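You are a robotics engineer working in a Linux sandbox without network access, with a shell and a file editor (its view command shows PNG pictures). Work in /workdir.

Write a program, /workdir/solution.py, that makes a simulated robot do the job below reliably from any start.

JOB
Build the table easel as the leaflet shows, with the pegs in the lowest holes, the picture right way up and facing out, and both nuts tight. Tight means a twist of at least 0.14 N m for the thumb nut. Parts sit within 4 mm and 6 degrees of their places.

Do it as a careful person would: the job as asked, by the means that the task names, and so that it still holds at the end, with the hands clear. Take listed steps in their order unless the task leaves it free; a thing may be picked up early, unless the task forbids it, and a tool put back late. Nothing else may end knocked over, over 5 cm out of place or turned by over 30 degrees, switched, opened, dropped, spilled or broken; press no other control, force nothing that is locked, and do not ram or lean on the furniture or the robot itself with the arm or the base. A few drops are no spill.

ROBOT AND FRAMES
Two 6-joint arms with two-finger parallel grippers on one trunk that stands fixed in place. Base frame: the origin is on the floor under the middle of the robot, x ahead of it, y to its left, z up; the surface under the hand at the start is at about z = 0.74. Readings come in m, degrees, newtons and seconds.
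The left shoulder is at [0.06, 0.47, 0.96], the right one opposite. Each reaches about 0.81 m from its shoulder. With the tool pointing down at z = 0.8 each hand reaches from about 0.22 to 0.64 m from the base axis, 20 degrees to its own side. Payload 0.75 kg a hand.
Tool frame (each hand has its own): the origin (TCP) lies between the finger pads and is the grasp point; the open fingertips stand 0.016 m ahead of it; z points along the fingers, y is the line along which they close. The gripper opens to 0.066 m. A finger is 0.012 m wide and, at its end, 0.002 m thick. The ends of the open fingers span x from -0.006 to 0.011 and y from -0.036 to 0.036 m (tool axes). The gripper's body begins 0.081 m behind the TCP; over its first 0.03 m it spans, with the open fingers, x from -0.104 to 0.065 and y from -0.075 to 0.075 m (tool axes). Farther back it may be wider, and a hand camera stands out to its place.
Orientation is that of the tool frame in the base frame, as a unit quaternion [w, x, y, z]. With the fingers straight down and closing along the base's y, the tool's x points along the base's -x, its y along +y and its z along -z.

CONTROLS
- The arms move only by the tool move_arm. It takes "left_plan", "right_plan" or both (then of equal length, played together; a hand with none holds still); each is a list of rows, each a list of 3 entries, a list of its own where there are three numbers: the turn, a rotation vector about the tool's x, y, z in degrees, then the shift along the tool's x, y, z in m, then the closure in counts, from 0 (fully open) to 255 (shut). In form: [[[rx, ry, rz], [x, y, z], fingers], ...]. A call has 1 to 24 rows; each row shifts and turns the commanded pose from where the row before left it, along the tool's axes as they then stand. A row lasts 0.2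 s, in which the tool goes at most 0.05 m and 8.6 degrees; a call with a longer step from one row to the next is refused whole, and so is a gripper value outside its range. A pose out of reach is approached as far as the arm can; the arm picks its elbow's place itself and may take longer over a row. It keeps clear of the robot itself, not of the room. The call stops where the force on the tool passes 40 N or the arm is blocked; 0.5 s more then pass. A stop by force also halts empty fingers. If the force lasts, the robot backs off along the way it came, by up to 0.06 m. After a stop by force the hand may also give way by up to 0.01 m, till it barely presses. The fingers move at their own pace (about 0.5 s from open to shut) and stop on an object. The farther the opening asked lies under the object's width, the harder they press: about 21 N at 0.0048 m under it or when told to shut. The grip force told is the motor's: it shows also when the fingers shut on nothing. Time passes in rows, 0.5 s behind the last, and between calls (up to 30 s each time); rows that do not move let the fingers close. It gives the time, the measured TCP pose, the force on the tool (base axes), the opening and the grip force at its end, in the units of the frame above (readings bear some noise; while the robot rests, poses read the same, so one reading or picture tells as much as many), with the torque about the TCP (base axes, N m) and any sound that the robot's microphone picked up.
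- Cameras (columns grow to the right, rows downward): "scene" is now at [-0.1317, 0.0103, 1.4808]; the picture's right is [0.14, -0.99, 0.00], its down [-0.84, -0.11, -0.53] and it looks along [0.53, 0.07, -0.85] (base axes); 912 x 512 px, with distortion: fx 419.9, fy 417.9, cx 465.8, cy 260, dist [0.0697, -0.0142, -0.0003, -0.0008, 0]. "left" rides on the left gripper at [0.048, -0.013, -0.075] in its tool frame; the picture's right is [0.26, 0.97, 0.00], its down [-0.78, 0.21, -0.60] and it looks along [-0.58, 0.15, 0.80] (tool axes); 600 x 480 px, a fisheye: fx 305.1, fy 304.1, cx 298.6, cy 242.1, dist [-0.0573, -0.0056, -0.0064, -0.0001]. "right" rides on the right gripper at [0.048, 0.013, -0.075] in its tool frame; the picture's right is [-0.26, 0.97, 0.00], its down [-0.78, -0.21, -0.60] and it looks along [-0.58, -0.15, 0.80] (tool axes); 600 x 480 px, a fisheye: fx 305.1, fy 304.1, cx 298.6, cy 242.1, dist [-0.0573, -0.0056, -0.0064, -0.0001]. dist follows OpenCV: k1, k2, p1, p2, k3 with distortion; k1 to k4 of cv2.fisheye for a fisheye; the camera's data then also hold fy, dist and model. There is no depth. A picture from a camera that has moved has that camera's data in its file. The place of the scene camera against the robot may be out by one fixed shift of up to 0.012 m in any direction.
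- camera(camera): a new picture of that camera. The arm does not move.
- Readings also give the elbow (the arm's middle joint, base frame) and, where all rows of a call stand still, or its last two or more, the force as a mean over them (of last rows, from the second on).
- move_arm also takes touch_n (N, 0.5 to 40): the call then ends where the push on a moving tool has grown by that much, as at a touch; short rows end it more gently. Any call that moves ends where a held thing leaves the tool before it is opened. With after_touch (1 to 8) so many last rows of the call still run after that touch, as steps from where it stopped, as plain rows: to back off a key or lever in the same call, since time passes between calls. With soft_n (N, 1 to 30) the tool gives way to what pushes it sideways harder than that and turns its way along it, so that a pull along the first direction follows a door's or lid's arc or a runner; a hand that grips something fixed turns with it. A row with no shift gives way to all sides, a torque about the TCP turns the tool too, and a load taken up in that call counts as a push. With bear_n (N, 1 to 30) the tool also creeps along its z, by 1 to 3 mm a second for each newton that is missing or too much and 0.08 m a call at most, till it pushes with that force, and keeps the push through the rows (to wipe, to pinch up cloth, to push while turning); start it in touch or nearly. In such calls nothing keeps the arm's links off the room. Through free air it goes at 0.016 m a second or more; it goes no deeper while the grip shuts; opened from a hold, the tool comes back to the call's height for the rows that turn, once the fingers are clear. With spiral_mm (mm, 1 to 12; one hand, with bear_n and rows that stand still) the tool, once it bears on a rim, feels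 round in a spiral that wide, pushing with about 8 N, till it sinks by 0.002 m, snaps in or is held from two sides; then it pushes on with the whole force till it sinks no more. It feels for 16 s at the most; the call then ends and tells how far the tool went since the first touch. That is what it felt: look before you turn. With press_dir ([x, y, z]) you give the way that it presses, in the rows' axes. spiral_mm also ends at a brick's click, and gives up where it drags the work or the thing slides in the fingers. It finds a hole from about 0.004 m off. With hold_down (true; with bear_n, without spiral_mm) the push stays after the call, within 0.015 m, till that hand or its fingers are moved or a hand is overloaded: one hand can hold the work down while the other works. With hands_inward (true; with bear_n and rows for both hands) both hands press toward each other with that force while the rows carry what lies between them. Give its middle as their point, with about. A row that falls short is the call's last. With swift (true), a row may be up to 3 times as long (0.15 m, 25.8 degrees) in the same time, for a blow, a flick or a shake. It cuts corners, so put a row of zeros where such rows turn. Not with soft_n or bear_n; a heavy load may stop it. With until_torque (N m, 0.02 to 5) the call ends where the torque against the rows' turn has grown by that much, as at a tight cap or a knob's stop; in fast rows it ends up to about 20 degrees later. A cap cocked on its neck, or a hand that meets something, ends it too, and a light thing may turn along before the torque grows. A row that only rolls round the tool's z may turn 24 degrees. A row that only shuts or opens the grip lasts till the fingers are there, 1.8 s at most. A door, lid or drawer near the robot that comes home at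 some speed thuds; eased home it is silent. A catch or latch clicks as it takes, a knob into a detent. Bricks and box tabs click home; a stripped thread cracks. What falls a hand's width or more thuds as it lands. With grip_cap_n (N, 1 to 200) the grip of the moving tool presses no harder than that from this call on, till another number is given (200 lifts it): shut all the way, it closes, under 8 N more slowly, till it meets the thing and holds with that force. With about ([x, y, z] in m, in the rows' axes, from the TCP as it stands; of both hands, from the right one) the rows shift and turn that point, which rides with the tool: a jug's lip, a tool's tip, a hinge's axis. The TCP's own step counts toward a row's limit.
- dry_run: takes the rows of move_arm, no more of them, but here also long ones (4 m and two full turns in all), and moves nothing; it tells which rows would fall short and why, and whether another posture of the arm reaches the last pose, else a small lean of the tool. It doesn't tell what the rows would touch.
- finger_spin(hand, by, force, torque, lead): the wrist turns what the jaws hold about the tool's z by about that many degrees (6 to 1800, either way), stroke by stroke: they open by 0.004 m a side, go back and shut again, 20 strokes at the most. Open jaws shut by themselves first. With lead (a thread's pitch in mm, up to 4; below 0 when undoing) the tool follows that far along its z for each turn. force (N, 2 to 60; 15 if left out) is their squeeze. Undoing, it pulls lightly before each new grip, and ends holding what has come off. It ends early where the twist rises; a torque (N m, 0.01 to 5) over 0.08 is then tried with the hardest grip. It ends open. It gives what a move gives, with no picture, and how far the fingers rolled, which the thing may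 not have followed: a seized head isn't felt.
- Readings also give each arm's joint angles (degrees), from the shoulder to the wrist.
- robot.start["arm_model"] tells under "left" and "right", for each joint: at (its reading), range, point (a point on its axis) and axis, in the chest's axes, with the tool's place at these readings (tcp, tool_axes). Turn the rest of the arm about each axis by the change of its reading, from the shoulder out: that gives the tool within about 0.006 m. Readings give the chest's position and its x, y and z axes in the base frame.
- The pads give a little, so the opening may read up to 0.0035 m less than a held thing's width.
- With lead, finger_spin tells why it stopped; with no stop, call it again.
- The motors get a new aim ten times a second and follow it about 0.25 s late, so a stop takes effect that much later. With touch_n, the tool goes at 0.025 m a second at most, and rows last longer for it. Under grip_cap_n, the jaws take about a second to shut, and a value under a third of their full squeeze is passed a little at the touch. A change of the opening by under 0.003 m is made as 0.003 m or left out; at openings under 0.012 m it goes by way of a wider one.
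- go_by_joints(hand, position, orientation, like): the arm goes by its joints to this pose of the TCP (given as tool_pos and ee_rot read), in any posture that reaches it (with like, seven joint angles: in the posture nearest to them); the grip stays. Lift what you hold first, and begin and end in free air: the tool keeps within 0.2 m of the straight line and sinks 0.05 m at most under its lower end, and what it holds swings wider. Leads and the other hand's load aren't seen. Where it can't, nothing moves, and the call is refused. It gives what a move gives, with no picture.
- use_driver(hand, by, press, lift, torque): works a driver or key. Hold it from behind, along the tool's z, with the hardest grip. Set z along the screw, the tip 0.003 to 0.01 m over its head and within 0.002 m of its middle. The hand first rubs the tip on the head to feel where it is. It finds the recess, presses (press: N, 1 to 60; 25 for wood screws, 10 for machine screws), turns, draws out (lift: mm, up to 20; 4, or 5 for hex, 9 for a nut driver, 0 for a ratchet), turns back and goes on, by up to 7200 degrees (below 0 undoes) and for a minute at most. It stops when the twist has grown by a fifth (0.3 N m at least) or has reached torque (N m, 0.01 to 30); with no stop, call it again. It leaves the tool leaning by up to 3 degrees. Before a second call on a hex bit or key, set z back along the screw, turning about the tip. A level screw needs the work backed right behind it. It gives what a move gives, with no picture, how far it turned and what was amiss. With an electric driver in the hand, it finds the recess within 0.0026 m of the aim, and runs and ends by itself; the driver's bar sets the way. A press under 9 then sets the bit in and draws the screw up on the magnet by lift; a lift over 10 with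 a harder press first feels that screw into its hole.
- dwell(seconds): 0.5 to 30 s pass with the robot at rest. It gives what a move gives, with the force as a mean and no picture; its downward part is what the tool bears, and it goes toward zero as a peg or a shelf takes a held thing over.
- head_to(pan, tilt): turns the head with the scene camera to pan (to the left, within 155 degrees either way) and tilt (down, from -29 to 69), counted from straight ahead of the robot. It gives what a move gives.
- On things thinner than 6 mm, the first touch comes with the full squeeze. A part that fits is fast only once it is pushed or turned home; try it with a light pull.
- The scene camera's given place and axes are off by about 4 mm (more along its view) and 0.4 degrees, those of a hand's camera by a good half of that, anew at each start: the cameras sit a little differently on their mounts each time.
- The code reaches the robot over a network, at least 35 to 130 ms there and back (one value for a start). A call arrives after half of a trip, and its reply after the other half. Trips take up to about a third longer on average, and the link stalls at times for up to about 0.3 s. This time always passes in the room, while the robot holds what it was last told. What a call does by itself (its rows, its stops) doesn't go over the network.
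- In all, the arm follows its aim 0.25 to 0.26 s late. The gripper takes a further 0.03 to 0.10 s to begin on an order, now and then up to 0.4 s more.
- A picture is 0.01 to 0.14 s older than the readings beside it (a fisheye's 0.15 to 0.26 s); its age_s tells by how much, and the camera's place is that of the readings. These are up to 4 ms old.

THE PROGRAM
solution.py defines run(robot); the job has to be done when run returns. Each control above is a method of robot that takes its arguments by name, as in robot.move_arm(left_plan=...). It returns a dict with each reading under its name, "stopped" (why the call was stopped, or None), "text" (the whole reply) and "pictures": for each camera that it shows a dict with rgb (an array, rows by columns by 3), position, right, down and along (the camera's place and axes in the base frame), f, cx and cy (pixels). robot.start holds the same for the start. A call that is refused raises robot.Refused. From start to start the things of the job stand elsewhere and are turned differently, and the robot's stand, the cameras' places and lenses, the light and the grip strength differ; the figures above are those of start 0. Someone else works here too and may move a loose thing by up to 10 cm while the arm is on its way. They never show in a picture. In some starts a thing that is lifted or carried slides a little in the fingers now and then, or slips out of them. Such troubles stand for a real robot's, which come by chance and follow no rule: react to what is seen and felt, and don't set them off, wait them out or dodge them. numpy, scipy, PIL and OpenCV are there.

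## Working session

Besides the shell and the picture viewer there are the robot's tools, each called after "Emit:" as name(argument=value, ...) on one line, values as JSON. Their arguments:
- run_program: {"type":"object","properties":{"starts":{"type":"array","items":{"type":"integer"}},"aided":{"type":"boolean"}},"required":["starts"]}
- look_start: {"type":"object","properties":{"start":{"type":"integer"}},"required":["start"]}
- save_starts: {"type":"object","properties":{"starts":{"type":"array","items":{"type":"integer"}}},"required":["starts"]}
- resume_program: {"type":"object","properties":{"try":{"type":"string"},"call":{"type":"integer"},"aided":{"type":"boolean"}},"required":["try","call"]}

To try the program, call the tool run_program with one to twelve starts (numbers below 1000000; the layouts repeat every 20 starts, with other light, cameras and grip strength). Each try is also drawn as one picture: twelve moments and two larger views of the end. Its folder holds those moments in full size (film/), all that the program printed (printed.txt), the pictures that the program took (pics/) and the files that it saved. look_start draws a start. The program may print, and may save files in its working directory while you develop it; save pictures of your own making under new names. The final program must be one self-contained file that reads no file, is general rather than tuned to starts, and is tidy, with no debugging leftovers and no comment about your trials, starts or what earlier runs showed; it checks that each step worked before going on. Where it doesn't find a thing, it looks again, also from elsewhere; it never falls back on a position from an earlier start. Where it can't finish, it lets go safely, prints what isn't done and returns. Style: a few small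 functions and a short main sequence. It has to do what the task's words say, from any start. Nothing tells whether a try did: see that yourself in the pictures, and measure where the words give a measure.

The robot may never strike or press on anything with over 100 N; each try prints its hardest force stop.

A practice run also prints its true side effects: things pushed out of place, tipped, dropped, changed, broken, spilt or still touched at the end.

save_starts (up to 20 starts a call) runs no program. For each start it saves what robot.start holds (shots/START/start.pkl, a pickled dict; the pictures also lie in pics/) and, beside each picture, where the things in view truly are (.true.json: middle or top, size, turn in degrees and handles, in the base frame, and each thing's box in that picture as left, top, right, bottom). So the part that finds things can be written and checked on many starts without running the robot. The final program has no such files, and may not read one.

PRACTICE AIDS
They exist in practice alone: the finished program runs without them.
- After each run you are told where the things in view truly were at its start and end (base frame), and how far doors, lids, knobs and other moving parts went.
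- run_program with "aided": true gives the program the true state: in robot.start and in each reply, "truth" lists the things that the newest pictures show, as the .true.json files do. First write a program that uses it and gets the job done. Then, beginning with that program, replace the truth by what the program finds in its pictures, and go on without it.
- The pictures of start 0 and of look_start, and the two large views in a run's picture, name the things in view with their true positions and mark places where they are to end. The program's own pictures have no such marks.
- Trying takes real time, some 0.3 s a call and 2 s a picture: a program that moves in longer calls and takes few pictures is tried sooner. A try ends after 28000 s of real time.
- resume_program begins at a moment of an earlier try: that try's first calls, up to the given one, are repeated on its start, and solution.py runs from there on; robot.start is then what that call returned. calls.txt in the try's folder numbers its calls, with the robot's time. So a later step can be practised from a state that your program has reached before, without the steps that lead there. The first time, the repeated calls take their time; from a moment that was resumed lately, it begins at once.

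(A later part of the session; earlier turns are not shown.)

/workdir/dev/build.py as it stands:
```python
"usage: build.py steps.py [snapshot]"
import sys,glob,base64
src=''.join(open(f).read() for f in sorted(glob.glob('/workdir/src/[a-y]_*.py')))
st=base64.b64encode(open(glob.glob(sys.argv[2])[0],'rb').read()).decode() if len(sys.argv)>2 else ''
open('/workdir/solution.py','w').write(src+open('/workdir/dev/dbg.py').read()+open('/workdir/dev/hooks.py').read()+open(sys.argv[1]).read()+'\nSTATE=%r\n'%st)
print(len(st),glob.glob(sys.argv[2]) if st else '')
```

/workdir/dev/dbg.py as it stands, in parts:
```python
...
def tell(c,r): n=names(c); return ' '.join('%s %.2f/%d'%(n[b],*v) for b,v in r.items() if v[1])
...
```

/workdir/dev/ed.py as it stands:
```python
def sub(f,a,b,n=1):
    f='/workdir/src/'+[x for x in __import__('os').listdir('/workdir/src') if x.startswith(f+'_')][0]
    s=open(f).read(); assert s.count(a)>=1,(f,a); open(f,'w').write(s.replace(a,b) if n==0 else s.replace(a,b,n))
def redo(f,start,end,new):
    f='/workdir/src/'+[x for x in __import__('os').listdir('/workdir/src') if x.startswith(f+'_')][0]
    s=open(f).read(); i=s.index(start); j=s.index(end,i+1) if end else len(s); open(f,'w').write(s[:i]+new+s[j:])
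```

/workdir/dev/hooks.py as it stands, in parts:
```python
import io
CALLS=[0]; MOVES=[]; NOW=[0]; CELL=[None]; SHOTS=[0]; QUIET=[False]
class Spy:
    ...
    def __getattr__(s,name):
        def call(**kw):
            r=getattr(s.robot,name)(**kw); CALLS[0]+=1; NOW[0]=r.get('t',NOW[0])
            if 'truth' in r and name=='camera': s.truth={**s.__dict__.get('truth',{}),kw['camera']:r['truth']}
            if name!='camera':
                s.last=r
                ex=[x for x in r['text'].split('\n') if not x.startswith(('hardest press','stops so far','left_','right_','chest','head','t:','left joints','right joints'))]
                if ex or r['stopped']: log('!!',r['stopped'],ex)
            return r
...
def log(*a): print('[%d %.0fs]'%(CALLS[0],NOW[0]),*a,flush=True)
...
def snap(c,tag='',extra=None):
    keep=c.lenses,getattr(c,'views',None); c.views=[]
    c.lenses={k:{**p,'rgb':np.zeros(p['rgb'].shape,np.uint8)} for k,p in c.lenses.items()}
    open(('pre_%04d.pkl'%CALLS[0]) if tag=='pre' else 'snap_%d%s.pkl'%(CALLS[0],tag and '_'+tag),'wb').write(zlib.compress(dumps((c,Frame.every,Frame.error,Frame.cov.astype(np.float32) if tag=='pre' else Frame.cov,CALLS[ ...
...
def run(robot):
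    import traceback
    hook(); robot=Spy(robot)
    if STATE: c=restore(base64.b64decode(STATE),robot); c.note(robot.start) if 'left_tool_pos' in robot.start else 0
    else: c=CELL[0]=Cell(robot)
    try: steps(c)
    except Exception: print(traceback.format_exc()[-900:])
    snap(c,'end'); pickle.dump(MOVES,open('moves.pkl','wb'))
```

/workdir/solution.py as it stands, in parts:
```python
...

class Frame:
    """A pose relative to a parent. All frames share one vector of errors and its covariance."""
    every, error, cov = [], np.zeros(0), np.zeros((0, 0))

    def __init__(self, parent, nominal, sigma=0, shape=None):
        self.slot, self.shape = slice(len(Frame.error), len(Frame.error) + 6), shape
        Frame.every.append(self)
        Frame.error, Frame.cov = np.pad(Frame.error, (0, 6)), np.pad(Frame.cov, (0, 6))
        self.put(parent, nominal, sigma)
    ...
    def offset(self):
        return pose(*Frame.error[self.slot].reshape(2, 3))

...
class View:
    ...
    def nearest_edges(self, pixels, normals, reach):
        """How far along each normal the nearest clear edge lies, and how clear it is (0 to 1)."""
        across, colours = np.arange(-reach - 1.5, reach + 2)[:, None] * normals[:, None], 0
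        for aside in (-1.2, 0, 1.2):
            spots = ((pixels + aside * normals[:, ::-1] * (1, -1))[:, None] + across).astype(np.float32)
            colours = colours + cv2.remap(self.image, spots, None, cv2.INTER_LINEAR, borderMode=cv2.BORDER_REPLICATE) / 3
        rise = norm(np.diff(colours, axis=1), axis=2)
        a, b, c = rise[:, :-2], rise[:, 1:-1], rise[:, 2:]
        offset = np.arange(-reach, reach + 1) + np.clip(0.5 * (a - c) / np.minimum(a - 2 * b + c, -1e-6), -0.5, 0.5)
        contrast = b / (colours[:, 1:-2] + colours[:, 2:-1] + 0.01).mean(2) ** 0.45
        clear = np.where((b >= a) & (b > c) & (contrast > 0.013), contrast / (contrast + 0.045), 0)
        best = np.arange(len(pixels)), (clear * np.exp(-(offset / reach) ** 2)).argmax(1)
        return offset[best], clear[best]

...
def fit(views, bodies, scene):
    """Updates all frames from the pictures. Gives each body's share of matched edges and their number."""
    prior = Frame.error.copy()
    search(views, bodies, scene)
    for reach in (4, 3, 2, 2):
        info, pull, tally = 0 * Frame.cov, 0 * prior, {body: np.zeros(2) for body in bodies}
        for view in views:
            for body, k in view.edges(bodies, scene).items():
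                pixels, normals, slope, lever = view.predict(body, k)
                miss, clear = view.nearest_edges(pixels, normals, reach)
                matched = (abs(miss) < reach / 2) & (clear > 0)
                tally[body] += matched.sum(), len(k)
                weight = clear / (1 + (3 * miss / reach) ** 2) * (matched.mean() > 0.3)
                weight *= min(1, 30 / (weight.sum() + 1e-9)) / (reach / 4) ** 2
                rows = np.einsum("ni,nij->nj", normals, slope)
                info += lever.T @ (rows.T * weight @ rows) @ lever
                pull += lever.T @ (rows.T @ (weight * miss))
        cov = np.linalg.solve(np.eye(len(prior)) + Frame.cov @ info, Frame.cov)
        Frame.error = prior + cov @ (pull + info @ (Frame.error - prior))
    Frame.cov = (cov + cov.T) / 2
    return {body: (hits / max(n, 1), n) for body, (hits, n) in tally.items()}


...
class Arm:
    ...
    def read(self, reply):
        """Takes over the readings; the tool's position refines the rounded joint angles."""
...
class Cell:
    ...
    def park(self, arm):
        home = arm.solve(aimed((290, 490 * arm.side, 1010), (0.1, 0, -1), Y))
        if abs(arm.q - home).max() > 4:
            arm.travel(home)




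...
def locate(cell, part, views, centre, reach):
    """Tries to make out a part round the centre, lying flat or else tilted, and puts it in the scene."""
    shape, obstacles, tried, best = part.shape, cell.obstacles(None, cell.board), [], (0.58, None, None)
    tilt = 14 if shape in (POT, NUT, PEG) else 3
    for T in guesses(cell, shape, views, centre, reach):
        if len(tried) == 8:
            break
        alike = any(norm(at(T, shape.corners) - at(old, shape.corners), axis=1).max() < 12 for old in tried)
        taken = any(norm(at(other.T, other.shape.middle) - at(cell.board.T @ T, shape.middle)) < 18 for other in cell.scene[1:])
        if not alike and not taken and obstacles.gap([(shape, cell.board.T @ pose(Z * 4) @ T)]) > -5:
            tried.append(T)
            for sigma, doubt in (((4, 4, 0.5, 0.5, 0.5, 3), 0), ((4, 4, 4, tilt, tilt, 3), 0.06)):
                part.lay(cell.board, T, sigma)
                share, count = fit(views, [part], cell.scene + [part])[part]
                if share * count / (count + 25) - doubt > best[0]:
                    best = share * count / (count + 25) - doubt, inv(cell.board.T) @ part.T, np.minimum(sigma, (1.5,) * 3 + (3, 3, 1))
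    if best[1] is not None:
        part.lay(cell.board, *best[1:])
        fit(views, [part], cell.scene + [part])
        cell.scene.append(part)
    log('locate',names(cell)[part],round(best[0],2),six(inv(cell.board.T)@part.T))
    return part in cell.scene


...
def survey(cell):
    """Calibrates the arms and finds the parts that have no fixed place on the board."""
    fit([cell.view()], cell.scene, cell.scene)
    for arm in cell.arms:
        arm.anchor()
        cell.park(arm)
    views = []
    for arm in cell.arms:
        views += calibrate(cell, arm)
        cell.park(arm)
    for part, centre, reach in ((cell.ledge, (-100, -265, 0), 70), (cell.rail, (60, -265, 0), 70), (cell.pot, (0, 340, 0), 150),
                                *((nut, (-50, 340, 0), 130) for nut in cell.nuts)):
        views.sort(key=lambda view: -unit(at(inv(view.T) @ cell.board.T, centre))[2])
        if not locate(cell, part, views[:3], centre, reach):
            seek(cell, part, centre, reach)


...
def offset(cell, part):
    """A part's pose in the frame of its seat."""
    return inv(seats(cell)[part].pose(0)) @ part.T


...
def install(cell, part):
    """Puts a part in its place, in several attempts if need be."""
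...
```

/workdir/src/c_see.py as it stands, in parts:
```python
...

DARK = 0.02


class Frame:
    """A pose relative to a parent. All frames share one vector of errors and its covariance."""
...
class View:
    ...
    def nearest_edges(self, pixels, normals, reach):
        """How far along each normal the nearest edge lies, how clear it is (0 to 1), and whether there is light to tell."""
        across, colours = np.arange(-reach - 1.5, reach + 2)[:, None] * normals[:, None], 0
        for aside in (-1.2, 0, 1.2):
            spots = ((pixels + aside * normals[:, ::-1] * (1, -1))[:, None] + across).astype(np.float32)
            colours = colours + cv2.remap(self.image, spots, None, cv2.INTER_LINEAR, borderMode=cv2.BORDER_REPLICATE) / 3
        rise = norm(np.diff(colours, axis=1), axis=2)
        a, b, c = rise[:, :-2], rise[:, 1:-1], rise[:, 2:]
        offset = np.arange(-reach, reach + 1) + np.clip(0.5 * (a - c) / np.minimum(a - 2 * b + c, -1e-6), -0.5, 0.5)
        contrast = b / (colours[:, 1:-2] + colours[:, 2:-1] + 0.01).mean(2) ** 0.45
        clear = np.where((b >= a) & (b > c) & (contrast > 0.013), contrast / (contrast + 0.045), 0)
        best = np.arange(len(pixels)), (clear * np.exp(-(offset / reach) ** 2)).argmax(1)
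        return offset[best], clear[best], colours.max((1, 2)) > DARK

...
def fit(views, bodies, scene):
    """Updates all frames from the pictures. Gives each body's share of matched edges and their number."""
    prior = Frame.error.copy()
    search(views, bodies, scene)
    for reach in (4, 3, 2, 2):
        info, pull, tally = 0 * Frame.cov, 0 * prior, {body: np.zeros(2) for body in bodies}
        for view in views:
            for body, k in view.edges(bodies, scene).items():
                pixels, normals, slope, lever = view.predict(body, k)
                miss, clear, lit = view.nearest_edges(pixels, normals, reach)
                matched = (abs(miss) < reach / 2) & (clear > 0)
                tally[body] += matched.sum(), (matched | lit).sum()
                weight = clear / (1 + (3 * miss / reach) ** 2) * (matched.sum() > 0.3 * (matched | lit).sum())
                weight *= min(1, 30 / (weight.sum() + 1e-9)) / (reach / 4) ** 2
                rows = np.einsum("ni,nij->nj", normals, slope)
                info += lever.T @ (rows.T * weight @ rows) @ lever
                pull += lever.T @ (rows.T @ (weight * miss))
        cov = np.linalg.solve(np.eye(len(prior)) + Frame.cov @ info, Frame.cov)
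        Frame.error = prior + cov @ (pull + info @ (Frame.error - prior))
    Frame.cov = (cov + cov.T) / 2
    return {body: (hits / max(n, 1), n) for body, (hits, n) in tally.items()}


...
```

```bash
cd /workdir; ls runs; cat dev/dbg.py; for f in l1 l2 l3; do echo "## $f"; cat dev/$f.py; done; grep -n "locate" runs/02[2-4]*/printed.txt; df -h . | tail -1; du -sh runs
```

```text
002_start1
003_start0
004_start1
005_start1
006_start1
007_start1
008_start1
009_start1
010_start0
010_start3
011_start5
012_start5
013_start5
014_start5
015_start5
016_start5
017_start5
018_start5
019_start5
020_start5
021_start5
022_start5
023_start5
024_start0
024_start3
import pickle, time, base64, zlib
np.set_printoptions(precision=2,suppress=True,linewidth=220)
def reset(): Frame.every,Frame.error,Frame.cov=[],np.zeros(0),np.zeros((0,0))
def overlay(view,bodies,scene,s=2,crop=None):
    im=cv2.resize(np.ascontiguousarray(view.picture['rgb'][:,:,::-1]),None,fx=s,fy=s,interpolation=cv2.INTER_CUBIC)
    for b,k in view.edges(bodies,scene).items():
        px,n,_,_=view.predict(b,k); m,c,lit=view.nearest_edges(px,n,2)
        for u,ok,l in zip(px,(abs(m)<1)&(c>0),lit): cv2.circle(im,tuple(int(x) for x in np.round(((u+.5)*s-.5)*4)),3,(255,60,0) if ok else (0,0,255) if l else (0,200,0),-1,cv2.LINE_AA,2)
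    return im[::-1,::-1] if view.picture.get('model')=='fisheye' else im
def names(c):
    d={c.board:'board',c.base:'base',c.clamp:'clamp',c.canvas:'canvas',c.ledge:'ledge',c.rail:'rail',c.pot:'pot'}
    for k in (0,1):
        d.update({c.uprights[k]:'up%d'%k,c.pegs[k]:'peg%d'%k,c.nuts[k]:'nut%d'%k})
        for a in c.arms: d[a.jaws[k]]=a.name[0]+'f%d'%k
    return d
def tell(c,r): n=names(c); return ' '.join('%s %.2f/%d'%(n[b],*v) for b,v in r.items() if v[1])
def six(T): return np.r_[T[:3,3],spin_of(T)]
def sigma(f): return np.sqrt(np.diag(Frame.cov)[f.slot])
## l1
from lib import *
for run in ('010_start0','010_start3'):
    c=load(run+'/snap_*_views.pkl'); (L,R),head=c.extra
    print(run,six(c.board.T))
    for part,views,centre,reach in ((c.ledge,R,(-100,-265),70),(c.rail,R,(60,-265),70),(c.pot,L,(0,340),150),(c.nuts[0],L,(-50,340),130),(c.nuts[1],L,(-50,340),130)):
        t=time.time()
        p=at(c.board.T,(*centre,0))
        vs=sorted(views,key=lambda v:-(unit(p-v.T[:3,3])@v.T[:3,2]))[:3]+[head]
        ok=locate(c,part,vs,centre,reach)
        print(names(c)[part],ok,six(part.T),at(part.T,(part.shape.corners.min(0)+part.shape.corners.max(0))/2),'%.1fs'%(time.time()-t),tell(c,fit(vs,[part],c.scene)) if ok else '')
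    cv2.imwrite('/workdir/v/%s.png'%run,grid([overlay(v,c.scene,c.scene,1) for v in L+R],4))
## l2
from lib import *
c=load('010_start0/snap_*_views.pkl'); (L,R),head=c.extra
c.platform.shape=Shape([box((-200,188),(-700,700),(600,836))],spacing=6)
sur=Frame(c.board,pose(),0,Shape([box((205, 315), (-255, -115), (-9, 18)),np.vstack([box((180, 450), (-50, 520), [-9]), box((235, 450), (-50, 520), [265])])],spacing=8))
ims=[]
for v in L+R:
    v.fixed=(v.fixed[0],v.fixed[1][:-1])
    ims.append(overlay(v,[c.platform,sur],c.scene,0.8))
cv2.imwrite('/workdir/v/a.png',grid(ims,4))
## l3
from lib import *
out=[]
for run in ('010_start0','010_start3'):
  c=load(run+'/snap_*_views.pkl'); (L,R),head=c.extra
  xs=np.arange(160,205,1.); zs=np.arange(780,860,1.)
  S=np.zeros((len(zs),len(xs)))
  for v in L+R+[head]:
    v.fixed=(v.fixed[0],v.fixed[1][:-1])
    im=np.log(cv2.GaussianBlur(v.picture['rgb'].astype(np.float32),(0,0),0.8)+10)
    g=np.sqrt(sum(norm(cv2.Sobel(im,-1,*o),axis=2)**2 for o in ((1,0),(0,1))))
    ys=np.arange(-400,400,10.); P=np.c_[np.full(len(ys),188),ys,np.full(len(ys),836)]
    ok=v.shows(P,[(b.shape,b.T) for b in c.scene]); ys=ys[ok]
    if len(ys)<8: continue
    for i,z in enumerate(zs):
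      for j,x in enumerate(xs):
        u=v.project(np.c_[np.full(len(ys),x),ys,np.full(len(ys),z)]).astype(np.float32)
        S[i,j]+=min(np.median(cv2.remap(g,u[None],None,cv2.INTER_LINEAR)),.6)
  print(run,six(c.board.T),[Frame.error[a.links[0].slot][:3] for a in c.arms])
  for k in np.argsort(-S.ravel())[:6]: print(xs[k%len(xs)],zs[k//len(xs)],S.ravel()[k])
  out.append(cv2.resize((S[::-1]/S.max()*255).astype(np.uint8),None,fx=6,fy=6,interpolation=0))
cv2.imwrite('/workdir/v/a.png',np.hstack(out))
runs/024_start0/printed.txt:13:[69 149s] locate ledge 0.78 [ -84.84 -265.36   -0.28    0.19   -1.14   -0.35]
runs/024_start0/printed.txt:14:[69 149s] locate rail 0.86 [  35.15 -285.05   13.57  125.8     2.65 -126.84]
runs/024_start0/printed.txt:15:[69 149s] locate pot 0.75 [105.72 281.2   -2.8    0.95  -1.08   0.62]
runs/024_start0/printed.txt:16:[69 149s] locate nut0 0.64 [ 54.77 412.26  11.5   67.6   67.69 -70.2 ]
runs/024_start0/printed.txt:17:[69 149s] locate nut1 0.58 [-158.77  461.24   -2.6    80.72   -2.63 -150.43]
runs/024_start0/printed.txt:26:[81 196s] locate nut1 0.82 [-14.31 364.92   0.99   0.09   0.33   0.11]
runs/024_start0/printed.txt:873:[877 1508s] locate clamp 0.86 [ -47.52 -270.98    7.45   -3.09    1.71   61.74]
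runs/024_start0/printed.txt:1090:[1082 1845s] locate nut0 0.58 [ 36.95 361.66  13.5  -14.24  89.18  14.24]
runs/024_start0/printed.txt:1096:[1087 1858s] locate nut0 0.8 [-23.86 269.7    0.38  -0.06   0.07   0.23]
runs/024_start3/printed.txt:13:[68 142s] locate ledge 0.83 [-134.72 -268.4     0.29   -0.86   -0.02 -177.05]
runs/024_start3/printed.txt:14:[68 142s] locate rail 0.76 [  64.39 -268.03    8.92    4.14    0.64 -179.85]
runs/024_start3/printed.txt:15:[68 142s] locate pot 0.78 [  1.23 408.98  -1.36 -17.63  -1.77   0.76]
runs/024_start3/printed.txt:16:[68 142s] locate nut0 0.72 [-124.22  307.53    0.41    0.01    0.04   -0.24]
runs/024_start3/printed.txt:17:[68 142s] locate nut1 0.67 [-77.26 404.83  -2.85 -41.93  12.89   0.7 ]
runs/024_start3/printed.txt:117:[461 772s] locate peg0 0.58 [-165.32    9.97    7.94  -52.91   64.48   59.91]
runs/024_start3/printed.txt:119:[465 780s] locate peg0 0.58 [-161.21  -44.84    7.27   91.43   49.57 -100.17]
runs/024_start3/printed.txt:121:[469 790s] locate peg0 0.58 [-159.51  -39.45   21.     65.14   41.6  -120.16]
runs/024_start3/printed.txt:123:[474 804s] locate peg0 0.58 [  98.71 -137.5    15.94   45.74  103.02  -32.95]
runs/024_start3/printed.txt:125:[479 819s] locate peg0 0.58 [  95.39 -118.29    4.69   15.6    80.03  -22.77]
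/dev/vda        252G  2.5G   79G   3% /
935M	runs
```

```bash
cd /workdir/dev; cat > /tmp/e.py <<'EOF'
import sys; sys.path.insert(0,'/workdir/dev')
from ed import *
sub('c','''DARK = 0.02


class Frame''','''class Frame''')
sub('c','''"""How far along each normal the nearest edge lies, how clear it is (0 to 1), and whether there is light to tell."""''','''"""How far along each normal the nearest edge lies, and how clear it is (0 to 1)."""''')
sub('c','return offset[best], clear[best], colours.max((1, 2)) > DARK','return offset[best], clear[best]')
sub('c','miss, clear, lit = view','miss, clear = view')
sub('c','tally[body] += matched.sum(), (matched | lit).sum()','tally[body] += matched.sum(), len(k)')
sub('c','(matched.sum() > 0.3 * (matched | lit).sum())','(matched.mean() > 0.3)')
sub('f','[], (0.58, None, None)','[], (0.66, None, None)')
sub('f','views[:3], centre, reach)','views[:4], centre, reach)')
EOF
python /tmp/e.py
sed -i 's/m,c,lit=view.nearest_edges(px,n,2)/m,c=view.nearest_edges(px,n,2); lit=m*0+1/' dbg.py
python - <<'EOF'
s=open('/workdir/dev/hooks.py').read()
s=s.replace("""            if 'truth' in r and name=='camera': s.truth={**s.__dict__.get('truth',{}),kw['camera']:r['truth']}
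""","""            if 'truth' in r and name=='camera': TRUTH.append((CALLS[0],NOW[0],kw['camera'],r['truth']))
""").replace("CALLS=[0];","TRUTH=[]; CALLS=[0];").replace("pickle.dump(MOVES,open('moves.pkl','wb'))","pickle.dump(MOVES,open('moves.pkl','wb')); pickle.dump(TRUTH,open('truth.pkl','wb'))")
open('/workdir/dev/hooks.py','w').write(s)
EOF
cat > s11.py <<'EOF'
def steps(c):
    log('begin',time.ctime(),os.cpu_count(),os.getpid())
    survey(c); snap(c,'survey')
    log('surveyed',time.ctime(),time.process_time())
    install(c,c.pot)
    for a in c.arms: c.park(a)
    log('done',time.ctime(),time.process_time())
import os
EOF
python build.py s11.py; python -c "import ast;ast.parse(open('/workdir/solution.py').read())"; cat ../shots/0/pics/*scene*.true.json | head -c 1500
```

```text
0 
{"time_s": 0.0, "things": [{"name": "easel upright", "centre": [0.328, 0.215, 0.769], "size": [0.016, 0.016, 0.272], "yaw": -90.0, "tilt": 90, "foot_top_z": [0.761, 0.777], "box": [376, 190, 412, 295]}, {"name": "ledge peg", "centre": [0.378, 0.393, 0.777], "size": [0.016, 0.016, 0.043], "yaw": -90.0, "tilt": 94, "foot_top_z": [0.767, 0.786], "box": [307, 202, 318, 222]}, {"name": "easel upright", "centre": [0.328, 0.265, 0.769], "size": [0.016, 0.016, 0.272], "yaw": -90.0, "tilt": 90, "foot_top_z": [0.761, 0.777], "box": [350, 187, 389, 292]}, {"name": "ledge peg", "centre": [0.378, 0.337, 0.777], "size": [0.016, 0.016, 0.043], "yaw": -90.0, "tilt": 94, "foot_top_z": [0.767, 0.786], "box": [334, 214, 344, 225]}, {"name": "canvas ledge", "centre": [0.243, -0.215, 0.761], "size": [0.21, 0.053, 0.025], "yaw": -90.0, "tilt": 0, "foot_top_z": [0.749, 0.774], "box": [552, 288, 675, 332]}, {"name": "flower canvas", "centre": [0.464, -0.215, 0.812], "size": [0.178, 0.015, 0.127], "yaw": -90.0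, "tilt": 0, "foot_top_z": [0.749, 0.876], "box": [562, 170, 669, 226]}, {"name": "canvas clamp bar", "centre": [0.327, -0.215, 0.762], "size": [0.17, 0.049, 0.02], "yaw": -90.0, "tilt": 0, "foot_top_z": [0.752, 0.772], "box": [564, 252, 658, 288]}, {"name": "easel head rail", "centre": [0.369, -0.235, 0.76], "size": [0.16, 0.022, 0.012], "yaw": 92.0, "tilt": 90, "foot_top_z": [0.749, 0.771], "box": [576, 245, 662, 262]}, {"name": "blue dipper pot", "centre": [0.445, 0.326, 0.772], "size": [0.04
```

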